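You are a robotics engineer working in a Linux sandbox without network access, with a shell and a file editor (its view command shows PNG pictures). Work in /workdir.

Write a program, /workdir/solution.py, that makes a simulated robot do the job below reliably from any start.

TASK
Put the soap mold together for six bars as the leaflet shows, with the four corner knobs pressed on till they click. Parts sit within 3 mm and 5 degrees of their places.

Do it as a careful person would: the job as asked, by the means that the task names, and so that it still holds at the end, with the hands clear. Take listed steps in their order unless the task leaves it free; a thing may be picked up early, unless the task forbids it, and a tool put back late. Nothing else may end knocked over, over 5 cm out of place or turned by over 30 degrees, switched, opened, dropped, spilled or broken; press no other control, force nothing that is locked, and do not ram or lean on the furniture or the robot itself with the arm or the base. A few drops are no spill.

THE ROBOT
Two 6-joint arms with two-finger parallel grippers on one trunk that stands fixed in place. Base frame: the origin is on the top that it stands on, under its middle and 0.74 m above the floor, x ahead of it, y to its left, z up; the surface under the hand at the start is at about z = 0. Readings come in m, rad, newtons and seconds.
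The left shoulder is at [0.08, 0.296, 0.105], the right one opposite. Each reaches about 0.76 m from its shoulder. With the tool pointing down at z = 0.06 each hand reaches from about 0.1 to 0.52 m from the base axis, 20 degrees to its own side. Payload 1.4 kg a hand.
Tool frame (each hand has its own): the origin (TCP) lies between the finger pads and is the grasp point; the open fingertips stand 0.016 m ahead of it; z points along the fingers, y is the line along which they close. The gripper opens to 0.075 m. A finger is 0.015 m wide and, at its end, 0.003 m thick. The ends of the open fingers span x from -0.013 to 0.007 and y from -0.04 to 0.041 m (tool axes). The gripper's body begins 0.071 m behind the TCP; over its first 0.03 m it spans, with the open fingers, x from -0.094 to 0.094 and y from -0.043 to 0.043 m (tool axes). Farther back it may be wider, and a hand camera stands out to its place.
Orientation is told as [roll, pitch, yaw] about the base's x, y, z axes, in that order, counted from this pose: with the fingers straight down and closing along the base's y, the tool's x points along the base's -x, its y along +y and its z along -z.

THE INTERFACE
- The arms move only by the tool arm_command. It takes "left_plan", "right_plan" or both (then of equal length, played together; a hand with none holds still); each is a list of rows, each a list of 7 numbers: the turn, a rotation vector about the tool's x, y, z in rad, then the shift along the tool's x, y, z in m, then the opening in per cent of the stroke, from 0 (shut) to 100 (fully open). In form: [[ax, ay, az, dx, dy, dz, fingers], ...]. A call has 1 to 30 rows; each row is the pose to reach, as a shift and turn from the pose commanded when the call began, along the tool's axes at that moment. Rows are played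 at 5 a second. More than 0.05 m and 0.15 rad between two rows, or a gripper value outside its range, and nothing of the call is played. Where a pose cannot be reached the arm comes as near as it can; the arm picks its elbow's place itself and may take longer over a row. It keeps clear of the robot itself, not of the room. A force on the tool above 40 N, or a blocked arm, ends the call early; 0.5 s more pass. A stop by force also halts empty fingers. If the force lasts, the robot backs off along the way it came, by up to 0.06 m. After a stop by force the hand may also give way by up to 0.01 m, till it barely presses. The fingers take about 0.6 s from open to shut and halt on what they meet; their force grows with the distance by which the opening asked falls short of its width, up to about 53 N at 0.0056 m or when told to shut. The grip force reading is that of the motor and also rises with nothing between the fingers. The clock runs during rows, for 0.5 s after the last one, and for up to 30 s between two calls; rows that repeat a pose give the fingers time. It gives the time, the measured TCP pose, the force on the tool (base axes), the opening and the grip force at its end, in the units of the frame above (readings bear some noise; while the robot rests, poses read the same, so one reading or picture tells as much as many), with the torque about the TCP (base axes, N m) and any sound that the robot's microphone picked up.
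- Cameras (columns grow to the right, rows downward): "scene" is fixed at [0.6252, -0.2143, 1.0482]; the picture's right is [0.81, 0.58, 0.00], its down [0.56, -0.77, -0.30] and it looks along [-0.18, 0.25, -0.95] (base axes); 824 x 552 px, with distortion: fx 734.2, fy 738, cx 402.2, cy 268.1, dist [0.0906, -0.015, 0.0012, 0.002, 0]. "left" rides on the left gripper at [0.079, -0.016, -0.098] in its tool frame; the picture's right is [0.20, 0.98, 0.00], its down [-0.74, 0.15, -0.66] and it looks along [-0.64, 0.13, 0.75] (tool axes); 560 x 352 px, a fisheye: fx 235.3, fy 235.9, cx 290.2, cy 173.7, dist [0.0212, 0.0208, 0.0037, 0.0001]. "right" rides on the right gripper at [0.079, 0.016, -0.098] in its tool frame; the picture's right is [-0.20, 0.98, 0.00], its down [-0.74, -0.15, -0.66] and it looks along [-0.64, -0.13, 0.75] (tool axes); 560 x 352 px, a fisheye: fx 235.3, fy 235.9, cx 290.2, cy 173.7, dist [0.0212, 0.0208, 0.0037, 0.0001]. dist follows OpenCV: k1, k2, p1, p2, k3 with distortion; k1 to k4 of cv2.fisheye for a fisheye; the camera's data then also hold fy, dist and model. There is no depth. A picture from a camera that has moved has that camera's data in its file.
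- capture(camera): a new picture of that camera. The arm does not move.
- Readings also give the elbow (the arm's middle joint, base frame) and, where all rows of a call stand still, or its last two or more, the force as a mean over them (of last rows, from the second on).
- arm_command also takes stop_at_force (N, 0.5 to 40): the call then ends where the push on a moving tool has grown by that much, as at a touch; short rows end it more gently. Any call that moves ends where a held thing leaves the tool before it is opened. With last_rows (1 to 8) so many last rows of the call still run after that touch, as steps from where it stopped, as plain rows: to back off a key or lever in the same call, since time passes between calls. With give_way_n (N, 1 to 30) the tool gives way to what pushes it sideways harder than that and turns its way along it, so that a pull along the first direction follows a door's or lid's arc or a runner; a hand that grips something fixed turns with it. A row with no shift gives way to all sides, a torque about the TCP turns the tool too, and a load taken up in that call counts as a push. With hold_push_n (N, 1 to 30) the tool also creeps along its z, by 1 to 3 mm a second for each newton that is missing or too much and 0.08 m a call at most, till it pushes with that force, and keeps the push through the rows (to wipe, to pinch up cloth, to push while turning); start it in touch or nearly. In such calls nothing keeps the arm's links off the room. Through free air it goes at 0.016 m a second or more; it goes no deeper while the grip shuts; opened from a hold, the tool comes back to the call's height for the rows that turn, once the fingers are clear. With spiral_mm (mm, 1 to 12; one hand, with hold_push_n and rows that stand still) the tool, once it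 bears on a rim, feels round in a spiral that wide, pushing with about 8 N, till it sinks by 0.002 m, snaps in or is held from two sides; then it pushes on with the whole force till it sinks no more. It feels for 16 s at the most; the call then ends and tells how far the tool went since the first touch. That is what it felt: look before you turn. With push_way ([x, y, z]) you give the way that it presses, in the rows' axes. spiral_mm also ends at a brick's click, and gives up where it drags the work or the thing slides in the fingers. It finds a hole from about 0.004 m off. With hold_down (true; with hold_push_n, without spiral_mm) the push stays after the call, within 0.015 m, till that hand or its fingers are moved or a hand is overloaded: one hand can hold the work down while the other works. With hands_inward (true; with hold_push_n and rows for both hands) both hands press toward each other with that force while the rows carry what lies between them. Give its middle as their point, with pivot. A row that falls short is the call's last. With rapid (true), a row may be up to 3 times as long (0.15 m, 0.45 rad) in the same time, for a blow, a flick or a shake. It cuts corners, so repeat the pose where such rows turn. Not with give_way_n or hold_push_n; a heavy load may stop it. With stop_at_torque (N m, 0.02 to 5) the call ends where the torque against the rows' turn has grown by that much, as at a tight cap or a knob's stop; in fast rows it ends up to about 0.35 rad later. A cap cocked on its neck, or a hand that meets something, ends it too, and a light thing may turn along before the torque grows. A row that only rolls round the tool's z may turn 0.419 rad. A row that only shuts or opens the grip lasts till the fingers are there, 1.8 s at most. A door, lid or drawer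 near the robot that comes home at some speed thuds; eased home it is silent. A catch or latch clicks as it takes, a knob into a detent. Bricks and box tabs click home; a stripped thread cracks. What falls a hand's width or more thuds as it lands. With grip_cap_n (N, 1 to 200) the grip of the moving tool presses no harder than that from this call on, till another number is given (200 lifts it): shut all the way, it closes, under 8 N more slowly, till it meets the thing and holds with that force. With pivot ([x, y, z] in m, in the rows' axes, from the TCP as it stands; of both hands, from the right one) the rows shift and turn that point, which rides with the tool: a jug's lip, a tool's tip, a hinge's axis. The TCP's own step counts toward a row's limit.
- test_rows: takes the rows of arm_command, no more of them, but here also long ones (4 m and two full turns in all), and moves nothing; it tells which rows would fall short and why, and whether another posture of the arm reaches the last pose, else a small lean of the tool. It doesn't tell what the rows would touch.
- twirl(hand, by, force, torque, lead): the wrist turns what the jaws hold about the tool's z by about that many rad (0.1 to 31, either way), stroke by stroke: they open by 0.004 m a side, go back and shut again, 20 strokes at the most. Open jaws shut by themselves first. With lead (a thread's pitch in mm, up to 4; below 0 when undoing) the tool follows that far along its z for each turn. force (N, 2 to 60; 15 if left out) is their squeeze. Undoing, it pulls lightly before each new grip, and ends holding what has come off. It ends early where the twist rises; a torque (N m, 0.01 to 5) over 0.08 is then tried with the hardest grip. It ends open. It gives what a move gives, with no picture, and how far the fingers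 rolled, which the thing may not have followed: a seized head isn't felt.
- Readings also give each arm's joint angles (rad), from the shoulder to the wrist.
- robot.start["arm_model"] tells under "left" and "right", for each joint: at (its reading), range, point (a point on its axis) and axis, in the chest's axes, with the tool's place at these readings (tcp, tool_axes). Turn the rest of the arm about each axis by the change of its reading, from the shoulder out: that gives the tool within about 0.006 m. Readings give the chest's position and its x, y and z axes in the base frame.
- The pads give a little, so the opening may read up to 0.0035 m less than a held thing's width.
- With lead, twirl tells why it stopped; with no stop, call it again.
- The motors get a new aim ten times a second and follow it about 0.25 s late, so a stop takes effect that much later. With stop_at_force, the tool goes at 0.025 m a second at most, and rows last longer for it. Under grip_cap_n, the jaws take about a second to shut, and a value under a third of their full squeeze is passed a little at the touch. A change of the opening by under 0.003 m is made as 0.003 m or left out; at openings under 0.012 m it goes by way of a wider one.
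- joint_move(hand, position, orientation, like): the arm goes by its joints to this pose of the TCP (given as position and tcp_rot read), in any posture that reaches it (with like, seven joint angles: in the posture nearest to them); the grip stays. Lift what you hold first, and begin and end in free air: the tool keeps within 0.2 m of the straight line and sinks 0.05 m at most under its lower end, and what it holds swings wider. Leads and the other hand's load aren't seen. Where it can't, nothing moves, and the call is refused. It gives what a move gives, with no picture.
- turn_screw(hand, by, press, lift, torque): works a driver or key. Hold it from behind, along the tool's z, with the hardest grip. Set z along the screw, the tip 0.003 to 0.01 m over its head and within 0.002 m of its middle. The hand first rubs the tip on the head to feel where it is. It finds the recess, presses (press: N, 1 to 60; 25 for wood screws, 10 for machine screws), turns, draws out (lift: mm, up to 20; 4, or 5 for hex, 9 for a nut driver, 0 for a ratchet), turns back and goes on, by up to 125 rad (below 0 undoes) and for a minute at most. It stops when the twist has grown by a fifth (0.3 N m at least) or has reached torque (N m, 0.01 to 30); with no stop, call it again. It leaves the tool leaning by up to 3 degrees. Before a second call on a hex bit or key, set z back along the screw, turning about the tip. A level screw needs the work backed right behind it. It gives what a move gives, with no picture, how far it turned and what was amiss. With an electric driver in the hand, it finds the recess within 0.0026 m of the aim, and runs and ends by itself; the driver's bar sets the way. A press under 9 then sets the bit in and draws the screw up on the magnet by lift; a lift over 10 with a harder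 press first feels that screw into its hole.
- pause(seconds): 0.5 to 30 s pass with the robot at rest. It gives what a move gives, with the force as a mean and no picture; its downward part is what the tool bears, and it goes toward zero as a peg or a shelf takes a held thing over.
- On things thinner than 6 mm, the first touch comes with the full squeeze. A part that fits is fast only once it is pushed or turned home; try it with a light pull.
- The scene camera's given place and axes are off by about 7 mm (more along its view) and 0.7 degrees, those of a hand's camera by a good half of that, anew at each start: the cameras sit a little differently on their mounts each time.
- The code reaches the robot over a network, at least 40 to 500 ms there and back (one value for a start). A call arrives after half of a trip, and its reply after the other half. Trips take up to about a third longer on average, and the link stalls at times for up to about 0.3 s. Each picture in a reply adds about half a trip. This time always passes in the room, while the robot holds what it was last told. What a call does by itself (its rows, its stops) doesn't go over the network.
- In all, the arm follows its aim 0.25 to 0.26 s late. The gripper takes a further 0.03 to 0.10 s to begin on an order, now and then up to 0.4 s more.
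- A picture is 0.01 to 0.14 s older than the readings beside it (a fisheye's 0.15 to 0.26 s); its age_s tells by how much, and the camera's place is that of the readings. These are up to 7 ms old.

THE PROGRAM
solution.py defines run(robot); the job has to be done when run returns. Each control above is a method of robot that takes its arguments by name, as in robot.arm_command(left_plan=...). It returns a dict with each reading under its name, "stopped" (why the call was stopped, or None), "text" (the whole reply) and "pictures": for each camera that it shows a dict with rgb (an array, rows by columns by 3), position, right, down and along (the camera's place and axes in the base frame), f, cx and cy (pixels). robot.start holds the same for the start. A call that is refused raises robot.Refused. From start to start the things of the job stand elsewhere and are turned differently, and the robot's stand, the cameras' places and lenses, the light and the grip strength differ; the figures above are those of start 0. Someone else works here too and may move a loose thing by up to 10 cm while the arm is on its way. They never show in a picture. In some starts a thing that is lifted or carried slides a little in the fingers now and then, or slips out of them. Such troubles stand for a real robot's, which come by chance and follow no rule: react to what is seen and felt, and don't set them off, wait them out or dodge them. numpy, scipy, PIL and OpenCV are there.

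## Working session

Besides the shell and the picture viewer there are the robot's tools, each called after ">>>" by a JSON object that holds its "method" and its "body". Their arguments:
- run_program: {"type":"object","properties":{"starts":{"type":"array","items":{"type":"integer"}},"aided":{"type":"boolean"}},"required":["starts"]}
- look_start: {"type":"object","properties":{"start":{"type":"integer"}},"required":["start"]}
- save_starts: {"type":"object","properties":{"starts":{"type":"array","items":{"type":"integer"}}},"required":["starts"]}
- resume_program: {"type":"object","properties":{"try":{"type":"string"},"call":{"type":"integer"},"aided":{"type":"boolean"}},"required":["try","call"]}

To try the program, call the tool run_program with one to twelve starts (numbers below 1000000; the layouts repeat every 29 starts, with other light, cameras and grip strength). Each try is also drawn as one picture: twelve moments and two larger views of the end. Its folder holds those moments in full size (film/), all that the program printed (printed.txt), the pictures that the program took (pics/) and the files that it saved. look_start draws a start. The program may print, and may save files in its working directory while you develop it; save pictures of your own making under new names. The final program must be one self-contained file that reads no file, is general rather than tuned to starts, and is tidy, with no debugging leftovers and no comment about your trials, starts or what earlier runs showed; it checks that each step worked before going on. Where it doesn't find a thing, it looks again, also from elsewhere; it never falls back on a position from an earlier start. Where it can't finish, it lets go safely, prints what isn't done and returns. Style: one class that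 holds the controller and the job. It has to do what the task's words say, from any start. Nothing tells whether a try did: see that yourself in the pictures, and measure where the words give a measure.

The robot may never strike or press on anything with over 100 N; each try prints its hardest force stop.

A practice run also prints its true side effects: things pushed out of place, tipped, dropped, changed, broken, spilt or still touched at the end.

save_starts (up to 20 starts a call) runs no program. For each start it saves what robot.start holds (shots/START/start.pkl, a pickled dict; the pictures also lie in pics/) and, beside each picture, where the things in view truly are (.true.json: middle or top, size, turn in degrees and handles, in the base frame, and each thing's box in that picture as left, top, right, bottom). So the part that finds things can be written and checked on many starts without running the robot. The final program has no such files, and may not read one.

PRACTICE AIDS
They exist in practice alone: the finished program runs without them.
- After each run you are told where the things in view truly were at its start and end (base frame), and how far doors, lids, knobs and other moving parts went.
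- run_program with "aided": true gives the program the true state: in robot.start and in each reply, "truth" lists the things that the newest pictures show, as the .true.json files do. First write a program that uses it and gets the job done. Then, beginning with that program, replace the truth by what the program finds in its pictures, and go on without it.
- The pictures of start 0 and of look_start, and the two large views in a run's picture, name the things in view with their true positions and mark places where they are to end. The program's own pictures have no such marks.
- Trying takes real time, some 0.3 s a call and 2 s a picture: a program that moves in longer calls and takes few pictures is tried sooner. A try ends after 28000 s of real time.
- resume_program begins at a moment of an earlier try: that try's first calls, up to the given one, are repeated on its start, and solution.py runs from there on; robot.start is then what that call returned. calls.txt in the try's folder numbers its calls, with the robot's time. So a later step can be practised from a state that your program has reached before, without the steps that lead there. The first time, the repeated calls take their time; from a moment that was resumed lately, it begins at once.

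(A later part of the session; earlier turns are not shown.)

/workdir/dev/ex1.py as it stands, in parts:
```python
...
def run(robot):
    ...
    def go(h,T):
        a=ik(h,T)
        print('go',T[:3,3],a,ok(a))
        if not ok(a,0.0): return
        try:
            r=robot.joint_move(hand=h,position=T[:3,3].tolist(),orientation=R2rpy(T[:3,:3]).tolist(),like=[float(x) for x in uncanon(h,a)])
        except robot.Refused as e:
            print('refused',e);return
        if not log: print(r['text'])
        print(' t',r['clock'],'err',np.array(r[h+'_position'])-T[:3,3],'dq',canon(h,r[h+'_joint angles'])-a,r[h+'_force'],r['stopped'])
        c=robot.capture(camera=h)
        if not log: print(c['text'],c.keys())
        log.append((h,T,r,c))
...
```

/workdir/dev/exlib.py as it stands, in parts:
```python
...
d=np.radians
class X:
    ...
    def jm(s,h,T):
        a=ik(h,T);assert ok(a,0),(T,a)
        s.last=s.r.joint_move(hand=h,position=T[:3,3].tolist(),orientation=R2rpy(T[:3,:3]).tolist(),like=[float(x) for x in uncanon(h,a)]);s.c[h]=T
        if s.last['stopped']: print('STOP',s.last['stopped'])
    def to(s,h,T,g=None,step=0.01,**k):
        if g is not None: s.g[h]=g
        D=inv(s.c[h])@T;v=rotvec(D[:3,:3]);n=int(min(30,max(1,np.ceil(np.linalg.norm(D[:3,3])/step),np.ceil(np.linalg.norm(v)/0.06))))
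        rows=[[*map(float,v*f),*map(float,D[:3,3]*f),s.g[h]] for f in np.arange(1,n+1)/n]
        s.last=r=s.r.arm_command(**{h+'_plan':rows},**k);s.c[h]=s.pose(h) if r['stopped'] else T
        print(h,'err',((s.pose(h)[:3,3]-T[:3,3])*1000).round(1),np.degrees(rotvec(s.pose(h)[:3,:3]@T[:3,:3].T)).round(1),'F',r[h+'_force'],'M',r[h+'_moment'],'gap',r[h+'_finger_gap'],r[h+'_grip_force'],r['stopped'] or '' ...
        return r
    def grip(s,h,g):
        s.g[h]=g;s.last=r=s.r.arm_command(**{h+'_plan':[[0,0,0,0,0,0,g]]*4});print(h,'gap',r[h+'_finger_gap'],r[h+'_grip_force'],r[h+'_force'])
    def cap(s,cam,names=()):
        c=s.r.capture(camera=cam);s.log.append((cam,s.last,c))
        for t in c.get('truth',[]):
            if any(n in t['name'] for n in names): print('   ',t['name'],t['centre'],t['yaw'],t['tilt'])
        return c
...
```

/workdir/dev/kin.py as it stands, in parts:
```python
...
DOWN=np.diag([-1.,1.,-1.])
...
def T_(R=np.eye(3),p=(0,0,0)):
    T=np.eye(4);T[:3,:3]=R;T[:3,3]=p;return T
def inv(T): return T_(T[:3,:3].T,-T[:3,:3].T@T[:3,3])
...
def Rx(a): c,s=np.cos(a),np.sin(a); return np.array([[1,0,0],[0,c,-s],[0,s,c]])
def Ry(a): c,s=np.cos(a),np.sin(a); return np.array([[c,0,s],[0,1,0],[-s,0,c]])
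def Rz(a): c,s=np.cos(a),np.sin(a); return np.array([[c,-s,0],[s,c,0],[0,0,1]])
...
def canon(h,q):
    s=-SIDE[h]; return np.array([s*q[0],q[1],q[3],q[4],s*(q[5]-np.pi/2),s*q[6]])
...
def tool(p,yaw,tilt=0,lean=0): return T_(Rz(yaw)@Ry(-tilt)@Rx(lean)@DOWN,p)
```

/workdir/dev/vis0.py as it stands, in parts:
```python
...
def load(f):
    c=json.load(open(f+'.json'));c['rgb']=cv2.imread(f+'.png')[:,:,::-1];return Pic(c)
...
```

View /workdir/dev/m.png

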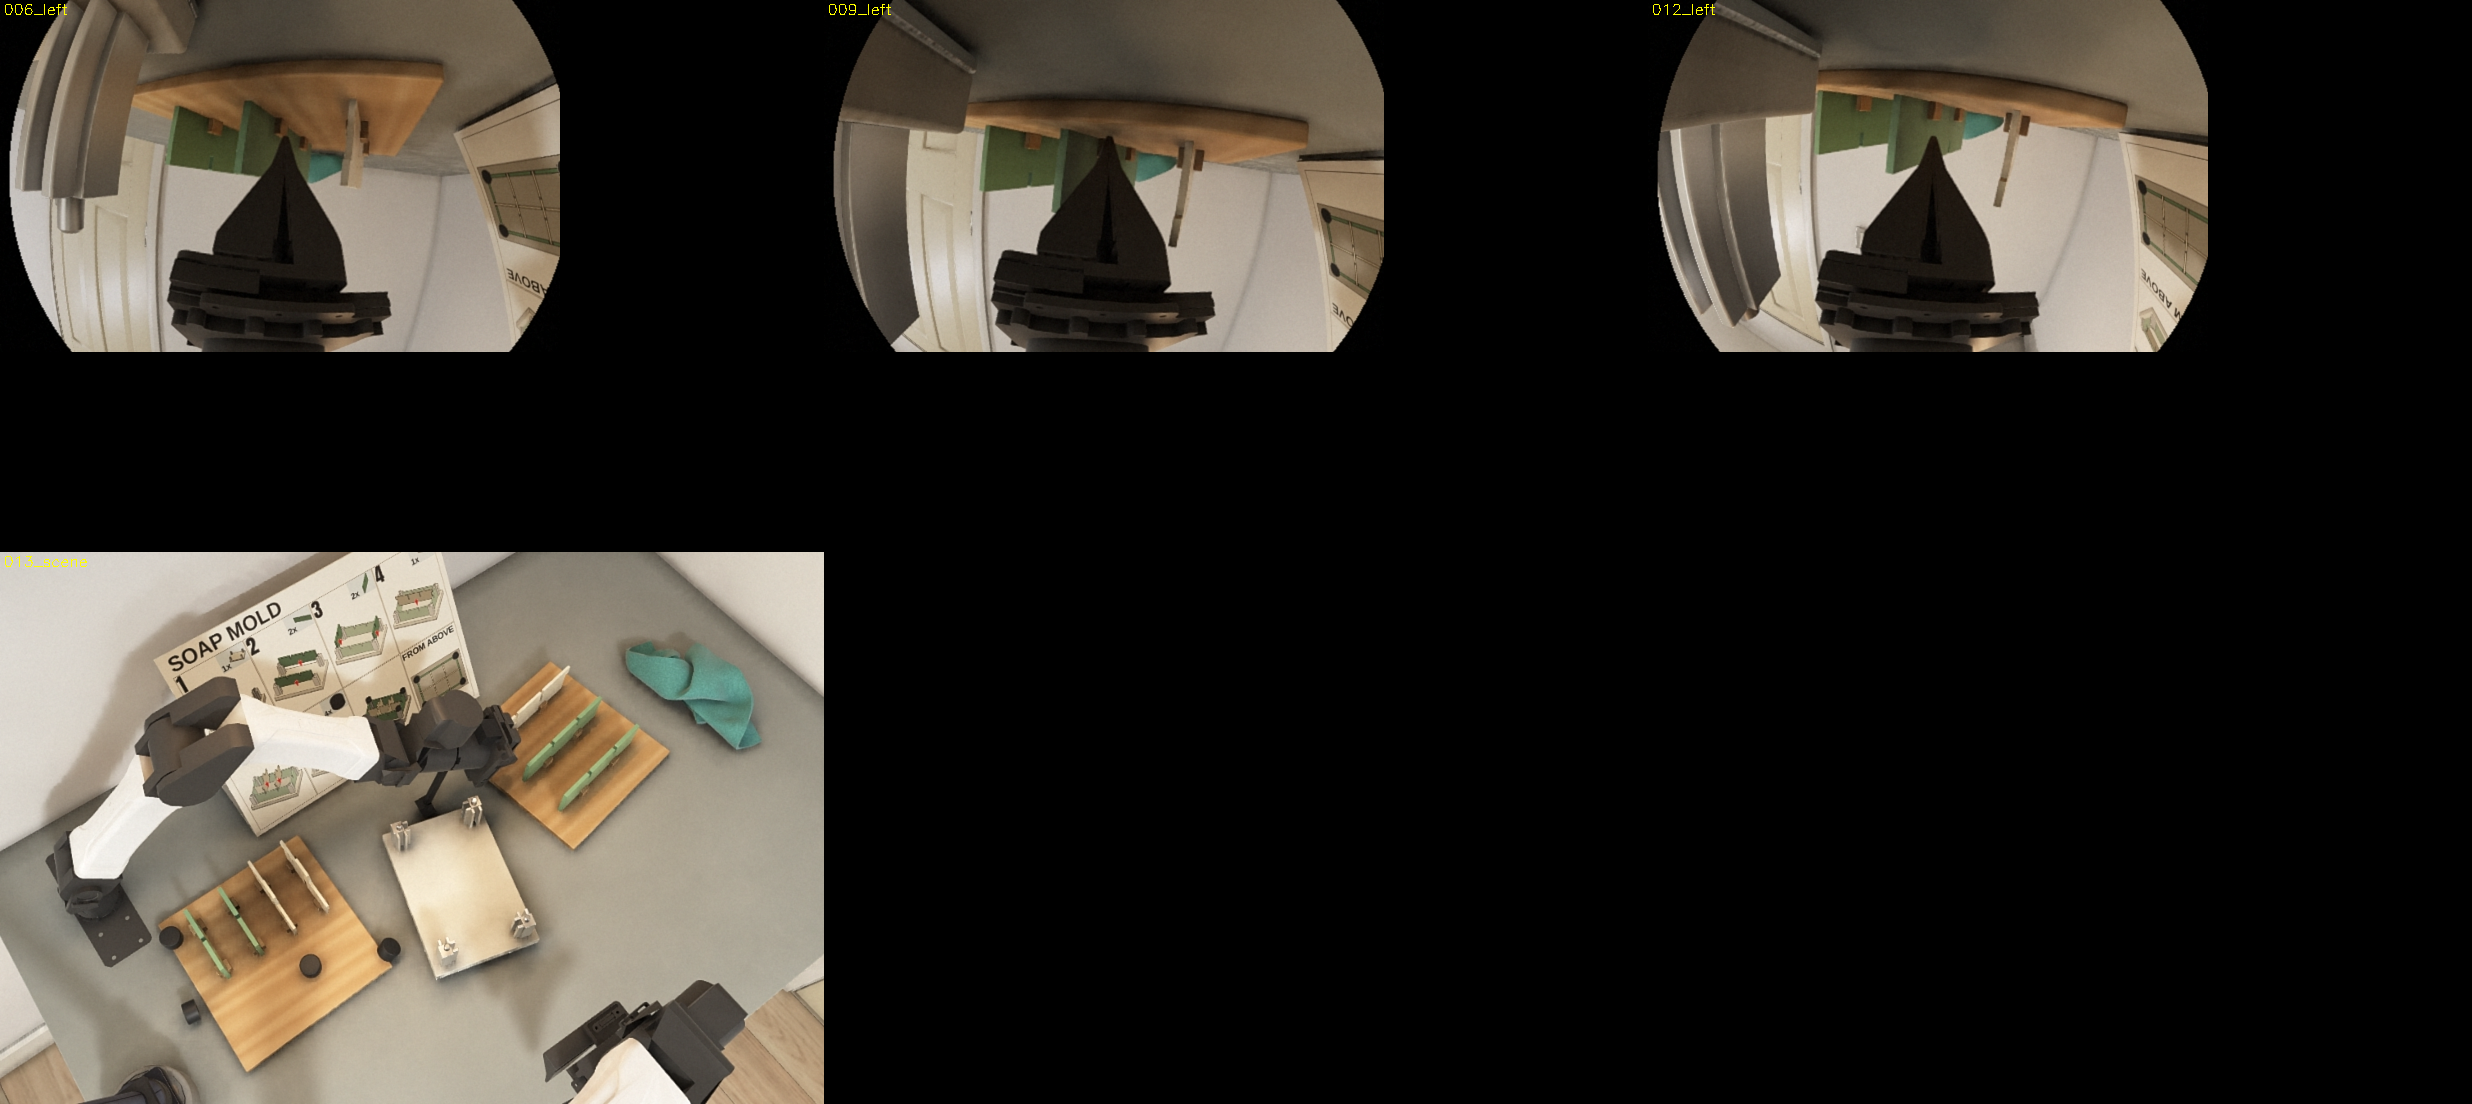

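```bash
cd /workdir; grep -A8 "START 14" dev/truth_table.txt | cut -c1-150; cat > dev/ex5.py <<'E'
def run(robot):
    x=X(robot);L='left'
    tr=[t for t in robot.start['truth'] if t['name']=='long divider'][0]
    y=d(tr.get('yaw',0));c=np.array(tr['centre']);u=np.array([np.cos(y),np.sin(y),0])
    p=c-0.075*u;p[2]=0.048
    x.grip(L,55)
    x.jm(L,tool((0.50,0.16,0.15),y,d(40)))
    x.jm(L,tool(p+[-0.05,0,0.04],y,d(50)))
    x.to(L,tool(p+[-0.03,0,0.01],y,d(50)))
    x.cap('left')
    x.to(L,tool(p,y,d(50)))
    x.cap('left')
    x.grip(L,0)
    x.cap('left');x.cap('scene',['board','long div'])
    def lean(p,t,l,dy=0): return T_(Rz(y+dy)@Rx(l)@Ry(-t)@DOWN,p)
    n=np.array([-np.sin(y),np.cos(y),0])
    x.to(L,lean(p+0.012*n,d(48),d(-18)))
    x.cap('left');x.cap('scene',['board','long div'])
    x.to(L,lean(p+0.012*n-0.03*u,d(45),d(-18)),step=0.005)
    x.cap('left');x.cap('scene',['board','long div'])
    x.to(L,lean(p+0.012*n-0.06*u,d(42),d(-18)),step=0.005)
    x.cap('left');x.cap('scene',['board','long div'])
E
cat dev/kin.py dev/exlib.py dev/ex5.py > solution.py
```

```text
START 14 L [0.3871, 0.2203, 0.1242] R [0.3983, -0.2967, 0.1175] cam [ 0.2219 -0.3539  1.3602] 741.4
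    soap mold base 0.516,0.002,0.042 y92
    long mold wall 0.735,0.038,0.035 y-3 | 0.739,0.108,0.035 y-3
    short mold wall 0.153,0.138,0.035 y90 | 0.205,0.138,0.035 y90
    cross divider 0.257,0.138,0.045 y90 | 0.309,0.138,0.045 y90
    long divider 0.743,0.177,0.035 y-3
    corner knob 0.142,0.055,0.019 y89 | 0.101,-0.001,0.015 y-45 t30 | 0.208,0.031,0.019 y1 | 0.349,0.052,0.015 y85 t30
    soap mold leaflet 0.479,0.348,0.133 y0
    parts board 0.225,0.093,0.012 y0 | 0.739,0.103,0.012 y-3
```

>>> {"method": "run_program", "body": {"starts": [14], "aided": true}}

```text
start 14: the program ran to its end; ended at 18 s after 19 calls; force stops 0; side effects: mold spine is still touched; picture: runs/010_start14/film.png
truly, at the start (base frame, m): soap mold base middle [0.516, 0.002, 0.042], turned 92.0 degrees; long mold wall middle [0.735, 0.038, 0.035], turned -3.0 degrees; short mold wall middle [0.153, 0.138, 0.035], turned 90.0 degrees; cross divider middle [0.257, 0.138, 0.045], turned 90.0 degrees; long mold wall middle [0.739, 0.108, 0.035], turned -3.0 degrees; short mold wall middle [0.205, 0.138, 0.035], turned 90.0 degrees; cross divider middle [0.309, 0.138, 0.045], turned 90.0 degrees; long divider middle [0.743, 0.177, 0.035], turned -3.0 degrees; corner knob middle [0.142, 0.055, 0.019], turned 89.0 degrees; corner knob middle [0.101, -0.001, 0.015], turned -45.0 degrees; corner knob middle [0.208, 0.031, 0.019], turned 1.0 degrees; corner knob middle [0.349, 0.052, 0.015], turned 85.0 degrees; soap mold leaflet middle [0.479, 0.348, 0.133], turned 0.0 degrees; parts board middle [0.225, 0.093, 0.012], turned 0.0 degrees; parts board middle [0.739, 0.103, 0.012], turned -3.0 degrees
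truly, at the end (base frame, m): soap mold base middle [0.516, 0.002, 0.042], turned 92.0 degrees; long mold wall middle [0.705, 0.055, 0.058], turned -2.0 degrees; short mold wall middle [0.153, 0.138, 0.035], turned 90.0 degrees; cross divider middle [0.257, 0.138, 0.045], turned 90.0 degrees; long mold wall middle [0.707, 0.125, 0.049], turned -2.0 degrees; short mold wall middle [0.205, 0.138, 0.035], turned 90.0 degrees; cross divider middle [0.309, 0.138, 0.045], turned 90.0 degrees; long divider middle [0.713, 0.195, 0.041], turned -2.0 degrees; corner knob middle [0.142, 0.055, 0.019], turned 89.0 degrees; corner knob middle [0.101, -0.001, 0.015], turned -45.0 degrees; corner knob middle [0.208, 0.031, 0.019], turned 1.0 degrees; corner knob middle [0.349, 0.052, 0.015], turned 85.0 degrees; parts board middle [0.706, 0.116, 0.027], turned -2.0 degrees; soap mold leaflet middle [0.479, 0.348, 0.133], turned 0.0 degrees; teal washcloth middle [0.98, 0.055, 0.023], its own corners [[0.989, 0.05, 0.003], [1.002, 0.163, 0.005], [1.033, 0.104, 0.036], [1.007, -0.074, 0.003]], 26% lying open; parts board middle [0.225, 0.093, 0.012], turned 0.0 degrees
left gap 0.041 0.0 [-0.2, -0.1, -0.5]
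left err [-2.   0.7  2.1] [0.2 0.2 0.4] F [-9.8, 1.0, -1.0] M [0.02, -0.03, 0.07] gap 0.041 0.1  
left err [ 0.5 -0.2  2. ] [ 0.  -0.2  0.5] F [-9.5, 2.0, -0.9] M [-0.01, -0.07, 0.08] gap 0.041 0.0  
left gap 0.003 54.9 [2.1, -1.0, 0.5]
    long divider [0.744, 0.174, 0.035] -3.0 3
    parts board [0.739, 0.1, 0.012] -3.0 0
    parts board [0.225, 0.093, 0.012] 0.0 0
left err [5.2 3.5 8.3] [ 3.1 -2.1 -0.3] F [2.7, -0.9, 2.1] M [0.7, -0.33, 0.19] gap 0.0032 54.8  
    long divider [0.748, 0.182, 0.039] -4.0 10
    parts board [0.739, 0.104, 0.023] -4.0 5
    parts board [0.225, 0.093, 0.012] 0.0 0
left err [16.5  4.1  8.3] [ 3.1 -4.9 -0.6] F [3.3, -1.7, -0.3] M [0.53, -0.53, -0.13] gap 0.0032 55.1  
    long divider [0.731, 0.185, 0.039] -6.0 10
    parts board [0.719, 0.107, 0.022] -6.0 5
    parts board [0.225, 0.093, 0.012] 0.0 0
left err [28.1  7.9 11.1] [ 1.6 -6.7  2.6] F [8.8, -2.6, -2.2] M [0.35, -0.32, 0.57] gap 0.0032 54.7  
    long divider [0.713, 0.195, 0.041] -2.0 12
    parts board [0.706, 0.116, 0.027] -2.0 7
    parts board [0.225, 0.093, 0.012] 0.0 0
```

```bash
cd /workdir; python3 dev/mont.py 6 0.4 $(for i in 2 3 5 6 9 10 11 13 14 17 18 22 23 25 27 28 30 31; do echo shots/$i/pics/000_scene.png; done); cat dev/geo5.py | head -60; cat shots/0/pics/000_right.json
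```

```text
from geo4 import *
import geo4
def plate(kind,x):
    o,n,t=outline(kind,x[:14]);s=Shape();s.plate(o,t,n)
    L=abs(o[0][0]);s.box((-L,-t/2,26 if kind=='cd' else 0),(L,t/2,24.9 if kind=='ld' else 35),edges=False)
    cx={'lw':x[14],'ld':x[14],'sw':x[15],'cd':x[16]}[kind];cl,ci,co=x[17:20]
    for sx in(-1,1):
        for sy in(-1,1): s.box((sx*cx-cl/2,sy*(t/2+ci),0),(sx*cx+cl/2,sy*(t/2+co),14),(4,2,3))
    return s.done()
x=np.array([29,5.6,14.5,86,14,5.6,25.5,33,5.6,25.5,5.6,14.5,52,14.,30,35,35,14,0.5,6]);n=len(x)
D=[]
for f,k,T in pickle.load(open('plposes.pkl','rb'))[:7]:
    pic=load(R+f);D.append([pic,darkmask(pic),k,T])
for it in range(8):
    S={k:plate(k,x) for k in('lw','sw','ld','cd')};dP={k:[(plate(k,x+np.eye(n)[j]*0.01).P-S[k].P)/0.01 for j in range(n)] for k in S}
    M=[match(p,S[k],T,5 if it<4 else 2,mask=m) for p,m,k,T in D]
    def fn(v):
        r=[v[:n]*0.05]
        for j,(p,m,k,T) in enumerate(D):
            i,u,nn,w=M[j];Q=S[k].P+sum(a*b for a,b in zip(v,dP[k]))
            r.append(((p.proj(ap(T@dT(v[n+6*j:n+6+6*j]*[1,1,1,.1,.1,.1]/100),Q[i]))-u)*nn).sum(1)*w)
        return np.concatenate(r)
    v=least_squares(fn,np.zeros(n+6*len(D)),loss='cauchy',f_scale=0.8,max_nfev=20).x;x=x+v[:n]
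    for j in range(len(D)): D[j][3]=D[j][3]@dT(v[n+6*j:n+6+6*j]*[1,1,1,.1,.1,.1]/100)
print(dict(zip('nx,nw,nd,eb,eh,sw,sd,tw,cw,cd,snw,snd,ceb,ceh,clx_l,clx_s,clx_c,cl,ci,co'.split(','),x.round(2).tolist())))
mont([draw(p,[(plate(k,x),T)],2)[:260,160:1000] for p,m,k,T in [D[0],D[2],D[5],D[6]]],2,'m.png')
{"position": [0.3229, -0.2806, 0.2196], "right": [0.2034, 0.9791, 0.0019], "down": [0.7573, -0.1585, 0.6335], "along": [0.6206, -0.1274, -0.7738], "f": 235.3, "cx": 290.2, "cy": 173.7, "fy": 235.9, "dist": [0.0212, 0.0208, 0.0037, 0.0001], "model": "fisheye", "age_s": 0.218}
```

View /workdir/dev/m.png

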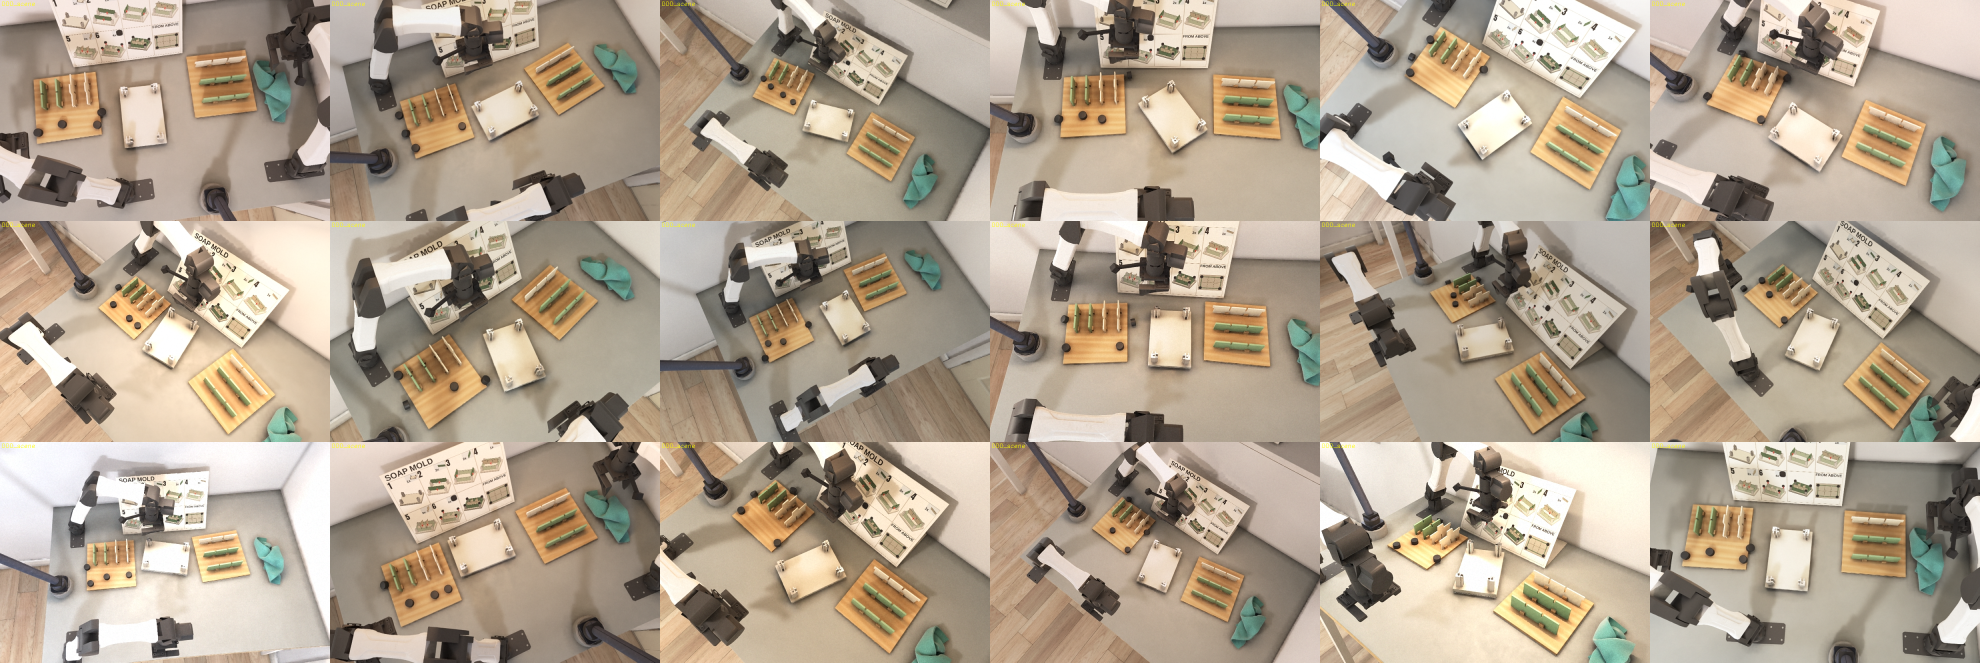

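```bash
cd /workdir/dev; timeout 500 python3 geo5.py 2>&1 | tail -2; sed -n 1,40p geo3.py | head -30; cat ex3.py | head -30
```

```text
{'nx': 29.0, 'nw': 5.28, 'nd': 14.24, 'eb': 86.33, 'eh': 13.75, 'sw': 5.16, 'sd': 25.34, 'tw': 33.7, 'cw': 5.35, 'cd': 25.9, 'snw': 5.31, 'snd': 14.37, 'ceb': 52.18, 'ceh': 13.65, 'clx_l': 32.26, 'clx_s': 34.94, 'clx_c': 34.79, 'cl': 15.25, 'ci': 1.41, 'co': 7.2}
from vis0 import *
x0=np.array([90,6,10,4,3,8,72,22,3,110,76,56.]);sh=base(x0)
out=pickle.load(open('poses.pkl','rb'))
Bs={'005_start22':T_(Rz(np.radians(20)),(0.331,0.217,0)),'004_start2':T_(Rz(np.radians(-1)),(0.32,0.205,0))}
pics={k:load(f'/workdir/runs/{k[0]}/pics/{k[1]}_left') for k in out};ms={k:darkmask(p) for k,p in pics.items()}
def score(pic,T,m):
    i,u,n,w=match(pic,sh,T,2,mask=m);r=((pic.proj(ap(T,sh.P[i]))-u)*n).sum(1);return (w*np.exp(-r*r/0.5)).sum()
Es={k:inv(pics[k].T)@Bs[k[0]]@inv(T) for k,T in out.items()}
for k in out:
    c=[out[k]]+[refine(pics[k],sh,inv(E)@inv(pics[k].T)@Bs[k[0]],(8,6,4,3,2),ms[k]) for kk,E in Es.items() if kk[0]==k[0]]
    s=[score(pics[k],T,ms[k]) for T in c];out[k]=c[int(np.argmax(s))]
x=x0.copy();K=list(out);free=[0,1,2,3,4,5,6,7,9,10,11]
for it in range(3):
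    sh=base(x);dP=[(base(x+np.eye(12)[j]*0.01).P-sh.P)/0.01 for j in free]
    M={k:match(pics[k],sh,out[k],2,mask=ms[k]) for k in K}
    def f(v):
        P=sh.P+sum(a*b for a,b in zip(v,dP));r=[]
        for j,k in enumerate(K):
            i,u,n,w=M[k];r.append(((pics[k].proj(ap(out[k]@dT(v[11+6*j:17+6*j]*[1,1,1,.1,.1,.1]/100),P[i]))-u)*n).sum(1)*w)
        return np.r_[np.concatenate(r),(x[0]+v[0]-90)*1000,(x[7]+v[7]-22)*1000]
    s=least_squares(f,np.zeros(11+6*len(K)),loss='cauchy',f_scale=0.4,max_nfev=15);v=s.x
    x[free]+=v[:11]
    for j,k in enumerate(K): out[k]=out[k]@dT(v[11+6*j:17+6*j]*[1,1,1,.1,.1,.1]/100)
    print('a,ci,co,sl,ft,fl,zt,zb,zm,L,W,b',x,np.median(np.abs(s.fun)))
for k in K:
    E=inv(pics[k].T)@Bs[k[0]]@inv(out[k]);print(k,int(score(pics[k],out[k],ms[k])),np.degrees(rotvec(E[:3,:3])).round(2),(E[:3,3]*1000).round(1))
pickle.dump(out,open('poses.pkl','wb'))
import pickle, os, sys, time
def run(robot):
    np.set_printoptions(precision=4,suppress=True,linewidth=160)
    d=np.radians;log=[]
    h='right'
    def pose(r): return T_(rpy2R(r[h+'_tcp_rot']),r[h+'_position'])
    st={}
    def jm(T):
        a=ik(h,T);r=robot.joint_move(hand=h,position=T[:3,3].tolist(),orientation=R2rpy(T[:3,:3]).tolist(),like=[float(x) for x in uncanon(h,a)])
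        st['c']=T;log.append(('jm',T,r));return r
    def to(Ts,tag,g=100,**k):
        rows=[]
        for T in Ts:
            D=inv(st['c'])@T;rows.append([*map(float,rotvec(D[:3,:3])),*map(float,D[:3,3]),g])
        r=robot.arm_command(**{h+'_plan':rows},**k);st['c']=Ts[-1];log.append((tag,Ts[-1],r));return r
    T0=tool((0.47,-0.2,0.13),d(20),d(25));jm(T0)
    r=robot.pause(seconds=2);log.append(('pause',T0,r))
    to([T0],'same')
    a0=ik(h,T0)
    for j in range(6):
        for k in [1,2,3,4,6,8,10,8,6,4,2,0,-2,-4,-6,-8,-6,-4,-2,0]:
            a=a0.copy();a[j]+=k*0.003;to([fk(h,a)],f'j{j}')
    for k in list(range(1,9))+list(range(7,-1,-1)):
        to([T_(p=(0,0,-0.006*k))@T0],'z')
    r=robot.pause(seconds=3);log.append(('pause',T0,r))
    # camera against the table
    T=tool((0.62,-0.25,0.10),d(5),d(70));jm(T)
    r=to([T_(p=(0,0,-0.004*k))@T for k in range(1,23)],'cam',stop_at_force=12);print(r['text'])
    c=robot.capture(camera='scene')
    pickle.dump(log,open('log.pkl','wb'))
```

```bash
mkdir -p /workdir/src; cd /workdir; cat > src/a_head.py <<'E'
"""Puts the six-bar soap mold together: long walls, short walls, long divider, cross dividers, corner knobs.

Everything the cameras see is matched edge by edge against a model of the parts. One Kalman filter holds the poses
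of the things together with the errors of the arms and cameras, so each look also calibrates the arm that took it.
"""
from itertools import product
from types import SimpleNamespace as Data

import cv2
import numpy as np
from numpy.linalg import inv, norm
from scipy.spatial.transform import Rotation

MM, DEG = 1e-3, np.pi / 180
X, Y, Z = 0, 1, 2
EYE = np.eye(4)
SIGNS = (-1, 1)


# ---------------------------------------------------------------- poses (all of these also take stacks of poses)

def shift(x=0., y=0., z=0.):
    place = np.stack(np.broadcast_arrays(x, y, z), -1)
    pose = np.tile(EYE, place.shape[:-1] + (1, 1))
    pose[..., :3, 3] = place
    return pose


def spin(axis, angle):
    pose = np.tile(EYE, np.shape(angle) + (1, 1))
    i, j = (axis + 1) % 3, (axis + 2) % 3
    pose[..., i, i] = pose[..., j, j] = np.cos(angle)
    pose[..., j, i] = np.sin(angle)
    pose[..., i, j] = -pose[..., j, i]
    return pose


def planar(x, y, yaw, z=0.):
    return shift(x, y, z) @ spin(Z, yaw)


def from_vector(vector):
    """The pose that a rotation vector followed by a position stands for."""
    pose = shift(*np.moveaxis(vector[..., 3:], -1, 0))
    pose[..., :3, :3] = Rotation.from_rotvec(vector[..., :3]).as_matrix()
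    return pose


def to_vector(pose):
    return np.concatenate([Rotation.from_matrix(pose[..., :3, :3]).as_rotvec(), pose[..., :3, 3]], -1)


def carry(pose, points):
    return points @ pose[..., :3, :3].swapaxes(-1, -2) + pose[..., None, :3, 3]


def yaw_of(pose):
    return np.arctan2(pose[..., 1, 0], pose[..., 0, 0])


def wrap(angle, period=2 * np.pi):
    return (angle + period / 2) % period - period / 2


def between(start, end, share):
    """Poses on the straight way from start to end."""
    return start @ from_vector(np.multiply.outer(share, to_vector(inv(start) @ end)))


def spread(turn, move):
    """Standard deviations of a pose, from degrees about and millimetres along its axes."""
    return np.r_[np.broadcast_to(turn, 3) * DEG, np.broadcast_to(move, 3) * MM]


# ---------------------------------------------------------------- the arms

SIDE = {'left': 1, 'right': -1}
DOWN = np.diag([-1., 1., -1., 1.])
AXES = [Z, Y, Y, Y, X, Z]
LINKS = [shift(0.02), shift(z=0.264), shift(-0.06, 0, 0.245), shift(z=0.074), shift(z=0.0353), shift(0.044, 0, 0.131)]
LOWEST = np.array([-2.58, -1.535, 0.3, -1.535, -1.535, -2.059])
HIGHEST = np.array([2.58, 2.059, 3.054, 1.535, 1.535, 2.059])


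def root_of(hand):
    return np.array([0.06, 0.3 * SIDE[hand], 0.105])


def pointing(yaw, tilt):
    """The tool turned to a heading and tipped that far forward from straight down."""
    return spin(Z, yaw) @ spin(Y, -np.asarray(tilt)) @ DOWN


def arm_frames(hand, joints):
    """The frames of the six joints and of the tool."""
    pose, frames = shift(*root_of(hand)), []
    for index, (axis, link) in enumerate(zip(AXES, LINKS)):
        frames.append(pose @ spin(axis, joints[..., index]))
        pose = frames[-1] @ link
    return np.stack(frames + [pose], -3)


def joints_for(hand, pose):
    """Elbow-up joint angles for a tool pose; out of reach, those of the stretched arm."""
    wrist = pose[..., :3, 3] - 0.1663 * pose[..., :3, Z] - 0.044 * pose[..., :3, X] - root_of(hand)
    heading = np.arctan2(wrist[..., Y], wrist[..., X])
    turn = spin(Z, -heading) @ pose
    pitch = np.arctan2(turn[..., 0, 2], turn[..., 2, 2]) % (2 * np.pi)
    out = np.hypot(wrist[..., X], wrist[..., Y]) - 0.02 - 0.074 * np.sin(pitch)
    up = wrist[..., Z] - 0.074 * np.cos(pitch)
    upper, fore = 0.264, np.hypot(0.245, 0.06)
    bend = np.arccos(np.clip((out ** 2 + up ** 2 - upper ** 2 - fore ** 2) / (2 * upper * fore), -1, 1))
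    shoulder = np.arctan2(out, up) - np.arctan2(fore * np.sin(bend), upper + fore * np.cos(bend))
    elbow = bend + np.arctan2(0.06, 0.245)
    return np.stack([heading, shoulder, elbow, pitch - shoulder - elbow, -np.arcsin(np.clip(turn[..., 1, 2], -1, 1)),
                     np.arctan2(turn[..., 1, 0], turn[..., 1, 1])], -1)


def slack(joints):
    """How far the tightest joint is from its limit; the elbow counts half, as it straightens fast."""
    return np.minimum((joints - LOWEST) * [1, 1, 0.5, 1, 1, 1], HIGHEST - joints).min(-1)


def gripper_boxes(gap):
    """The fingers, slice by slice, and the gripper's body, in the tool frame."""
    slices = ((16, 6, -6, 3), (6, -6, -16, 6), (-6, -18, -26, 11), (-18, -30, -36, 17), (-30, -44, -48, 24),
              (-44, -60, -54, 25))
    fingers = [(far, 8, side * gap / MM / 2, side * (gap / MM / 2 + thick), back, front)
               for front, back, far, thick in slices for side in SIGNS]
    return as_boxes(fingers + [(-94, 7, -45, 45, -100, -60)])


def arm_balls(hand, joints, gap):
    """Balls that cover an arm: their middles and radii, the fingers' first."""
    fingers = [(x, side * (gap / MM / 2 + y), z, radius) for side in SIGNS for x, y, z, radius in
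               ((2, 1, 12, 4), (-4, 2, 2, 5), (3, 2, 2, 5), (-12, 4, -10, 7), (1, 4, -10, 7), (-22, 7, -24, 10),
                (-2, 7, -24, 10), (-34, 12, -44, 15), (-8, 12, -44, 15))]
    body = [(x, y, -84, 28) for x in (-72, -20) for y in (-24, 24)]
    camera = [(81, -16 * SIDE[hand], -101, 22), (45, -10 * SIDE[hand], -105, 14), (-44, 0, -128, 40)]
    links = {6: fingers + body + camera, 4: [(0, 0, 0, 42)], 3: [(0, 0, 0, 42)],
             2: [(0, 0, 0, 50), (-55, 0, 60, 42), (-60, 0, 120, 36), (-60, 0, 180, 36)],
             1: [(0, 0, 130, 42), (0, 0, 195, 42)]}
    frames = arm_frames(hand, joints)
    middles = [carry(frames[..., link, :, :], np.array(balls)[:, :3] * MM) for link, balls in links.items()]
    return np.concatenate(middles, -2), np.array([ball[3] for balls in links.values() for ball in balls]) * MM


# ---------------------------------------------------------------- shapes (dimensions in millimetres)

def as_boxes(rows):
    """Rows of (x, x, y, y, z, z) as pairs of lowest and highest corners in metres."""
    return np.sort(np.array(rows, float).reshape(-1, 3, 2), 2).swapaxes(1, 2) * MM


def along_lines(lines, step=MM):
    """Points along line segments, with the step from each to the next."""
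    points, steps = [], []
    for start, end in lines:
        count = max(1, round(norm(end - start) / step))
        points.append(start + np.outer((np.arange(count) + 0.5) / count, end - start))
        steps.append(np.tile((end - start) / count, (count, 1)))
    return np.concatenate(points), np.concatenate(steps)


def solid(rows, plain=()):
    """A union of boxes with points on its edges. The plain boxes only hide and obstruct."""
    boxes, unit, lines = as_boxes(rows), np.eye(3, dtype=bool), []
    for (low, high), axis in product(boxes, range(3)):
        for pick in product((False, True), repeat=2):
            start = np.where(np.insert(pick, axis, False), high, low)
            lines.append((start, np.where(unit[axis], high, start)))
    points, steps = along_lines(lines)
    across = np.roll(steps > 0, 1, 1), np.roll(steps > 0, 2, 1)
    filled = 0
    for a, b in product(SIGNS, SIGNS):
        probe = (points + 0.1 * MM * (a * across[0] + b * across[1]))[:, None]
        filled = filled + ((probe > boxes[:, 0]) & (probe < boxes[:, 1])).all(2).any(1)
    edge = filled % 2 == 1
    return Data(points=points[edge], steps=steps[edge], boxes=as_boxes(list(rows) + list(plain)), kind='solid')


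def wireframe(lines, rows=()):
    points, steps = along_lines(np.array(lines, float).reshape(-1, 2, 3) * MM)
    return Data(points=points, steps=steps, boxes=as_boxes(rows), kind='wire')


def plate(thickness, *bands):
    """An upright plate along x, standing on z = 0, from bands (x, x, z, z) that are mirrored about its middle."""
    shape = solid([(side * x0, side * x1, -thickness / 2, thickness / 2, z0, z1)
                   for x0, x1, z0, z1 in bands for side in SIGNS])
    shape.thickness, shape.half = thickness * MM, shape.boxes[..., X].max()
    return shape


def base_shape():
    rows, pins = [(-110, 110, -76, 76, 3, 22)], []
    post = [(-6, 10, -6, 10)] + [fin for s in SIGNS for fin in ((-14, -6, 3.9 * s, 7.1 * s), (3.9 * s, 7.1 * s, -14, -6))]
    for a, b in product(SIGNS, SIGNS):
        rows += [(a * (90 + x0), a * (90 + x1), b * (56 + y0), b * (56 + y1), 22, 72.5) for x0, x1, y0, y1 in post]
        pins.append((a * 87, a * 93, b * 53, b * 59, 72.5, 83))
    return solid(rows, pins)


def board_shape(stands):
    """A parts board with the clips for plates given as (thickness, offset across, offset along, clip spacing)."""
    clips = [(along + a * spacing - 7.6, along + a * spacing + 7.6,
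              across + b * (thickness / 2 + 1.4), across + b * (thickness / 2 + 7.2), 10, 24)
             for thickness, across, along, spacing in stands for a, b in product(SIGNS, SIGNS)]
    return clips


def leaflet_shape():
    """The leaflet's easel: the outline of its printed face, and steps that enclose it."""
    corners = [(-210, -97, 0), (210, -97, 0), (210, 50, 265), (-210, 50, 265)]
    steps = [(-210, 210, -97 + 147 * z / 265, 97, z, z + 26.5) for z in np.arange(10) * 26.5]
    return wireframe([corners[i - 1] + corners[i] for i in range(4)], steps)


def finger_shape(hand):
    """The outline of the open fingers as their own camera sees it."""
    lines = np.array([(-0.3, 37, 15.4, -51.3, 39.2, -48.8), (7.6, 40.8, 9, 7.3, 45.4, -15.2),
                      (7.8, 45.4, -15.4, 7.7, 61.5, -53.9), (-1.9, -34.5, 11.6, -42.1, -36.4, -34.4),
                      (8.8, -37.8, 7.9, 8.1, -42.2, -12.6), (8.8, -41, -12.6, 8.6, -55.4, -46.6),
                      (7.4, -57.9, -47, 7.8, -57.9, -67.1), (6.5, -14.1, -63.7, 5.7, -2.7, -63.5),
                      (-0.9, 0.6, -70.2, -0.9, 28.7, -70.2), (9.7, 36.7, 9.1, 9.6, 39.3, 9.5),
                      (9.3, -37.6, 9.7, 8.9, -34.5, 10.3)])
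    return wireframe(lines * np.tile([1, -SIDE[hand], 1], 2))


FLOOR, POST_TOP, PIN_TOP, BOARD_TOP = 22 * MM, 72.5 * MM, 83 * MM, 10 * MM
KNOB_RADIUS, KNOB_HALF = 14.5 * MM, 8.5 * MM
POSTS = np.array([(a * 90 * MM, b * 56 * MM, POST_TOP) for a, b in product(SIGNS, SIGNS)])
KNOB = Data(boxes=as_boxes([(-13.5, 13.5, -7, 7, -8.5, 8.5), (-7, 7, -13.5, 13.5, -8.5, 8.5),
                            (-11, 11, -11, 11, -8.5, 8.5)]), kind='knob')
PLATES = {
    'long wall': plate(6, (0, 83, 0, 35.7), (0, 26.35, 35.7, 50), (31.65, 83, 35.7, 50)),
    'short wall': plate(6, (0, 49, 0, 35.7), (2.65, 49, 35.7, 50)),
    'long divider': plate(4, (0, 86.3, 0, 24.6), (0, 26.4, 24.6, 50), (31.6, 86.3, 24.6, 50), (86.3, 93, 36.3, 50)),
    'cross divider': plate(4, (2.65, 52.15, 0, 25.8), (0, 52.15, 25.8, 50), (52.15, 59, 36.3, 50), (0, 16.8, 50, 70))}
STANDS = {
    'long board': [(kind, planar(0, y * MM, 0, BOARD_TOP)) for kind, y in
                   (('long wall', -65), ('long wall', 5), ('long divider', 75))],
    'short board': [(kind, planar(x * MM, 45 * MM, 90 * DEG, BOARD_TOP)) for kind, x in
                    (('short wall', -72), ('short wall', -20), ('cross divider', 32), ('cross divider', 84))]}
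SEATS = {
    'long wall': [planar(0, side * 56 * MM, 0, FLOOR) for side in SIGNS],
    'short wall': [planar(side * 90 * MM, 0, 90 * DEG, FLOOR) for side in SIGNS],
    'long divider': [planar(0, 0, 0, FLOOR)],
    'cross divider': [planar(side * 29 * MM, 0, 90 * DEG, FLOOR) for side in SIGNS]}


def board_shape(name):
    """A parts board with the clips that its plates stand in."""
    rows = [(-115, 115, -120, 120, 0, 10)]
    for (kind, stand), a, b in product(STANDS[name], SIGNS, SIGNS):
        half = PLATES[kind].thickness / MM / 2
        clip = np.array([(a * 27.4, b * (half + 1.4), 0), (a * 42.6, b * (half + 7.2), 14)])
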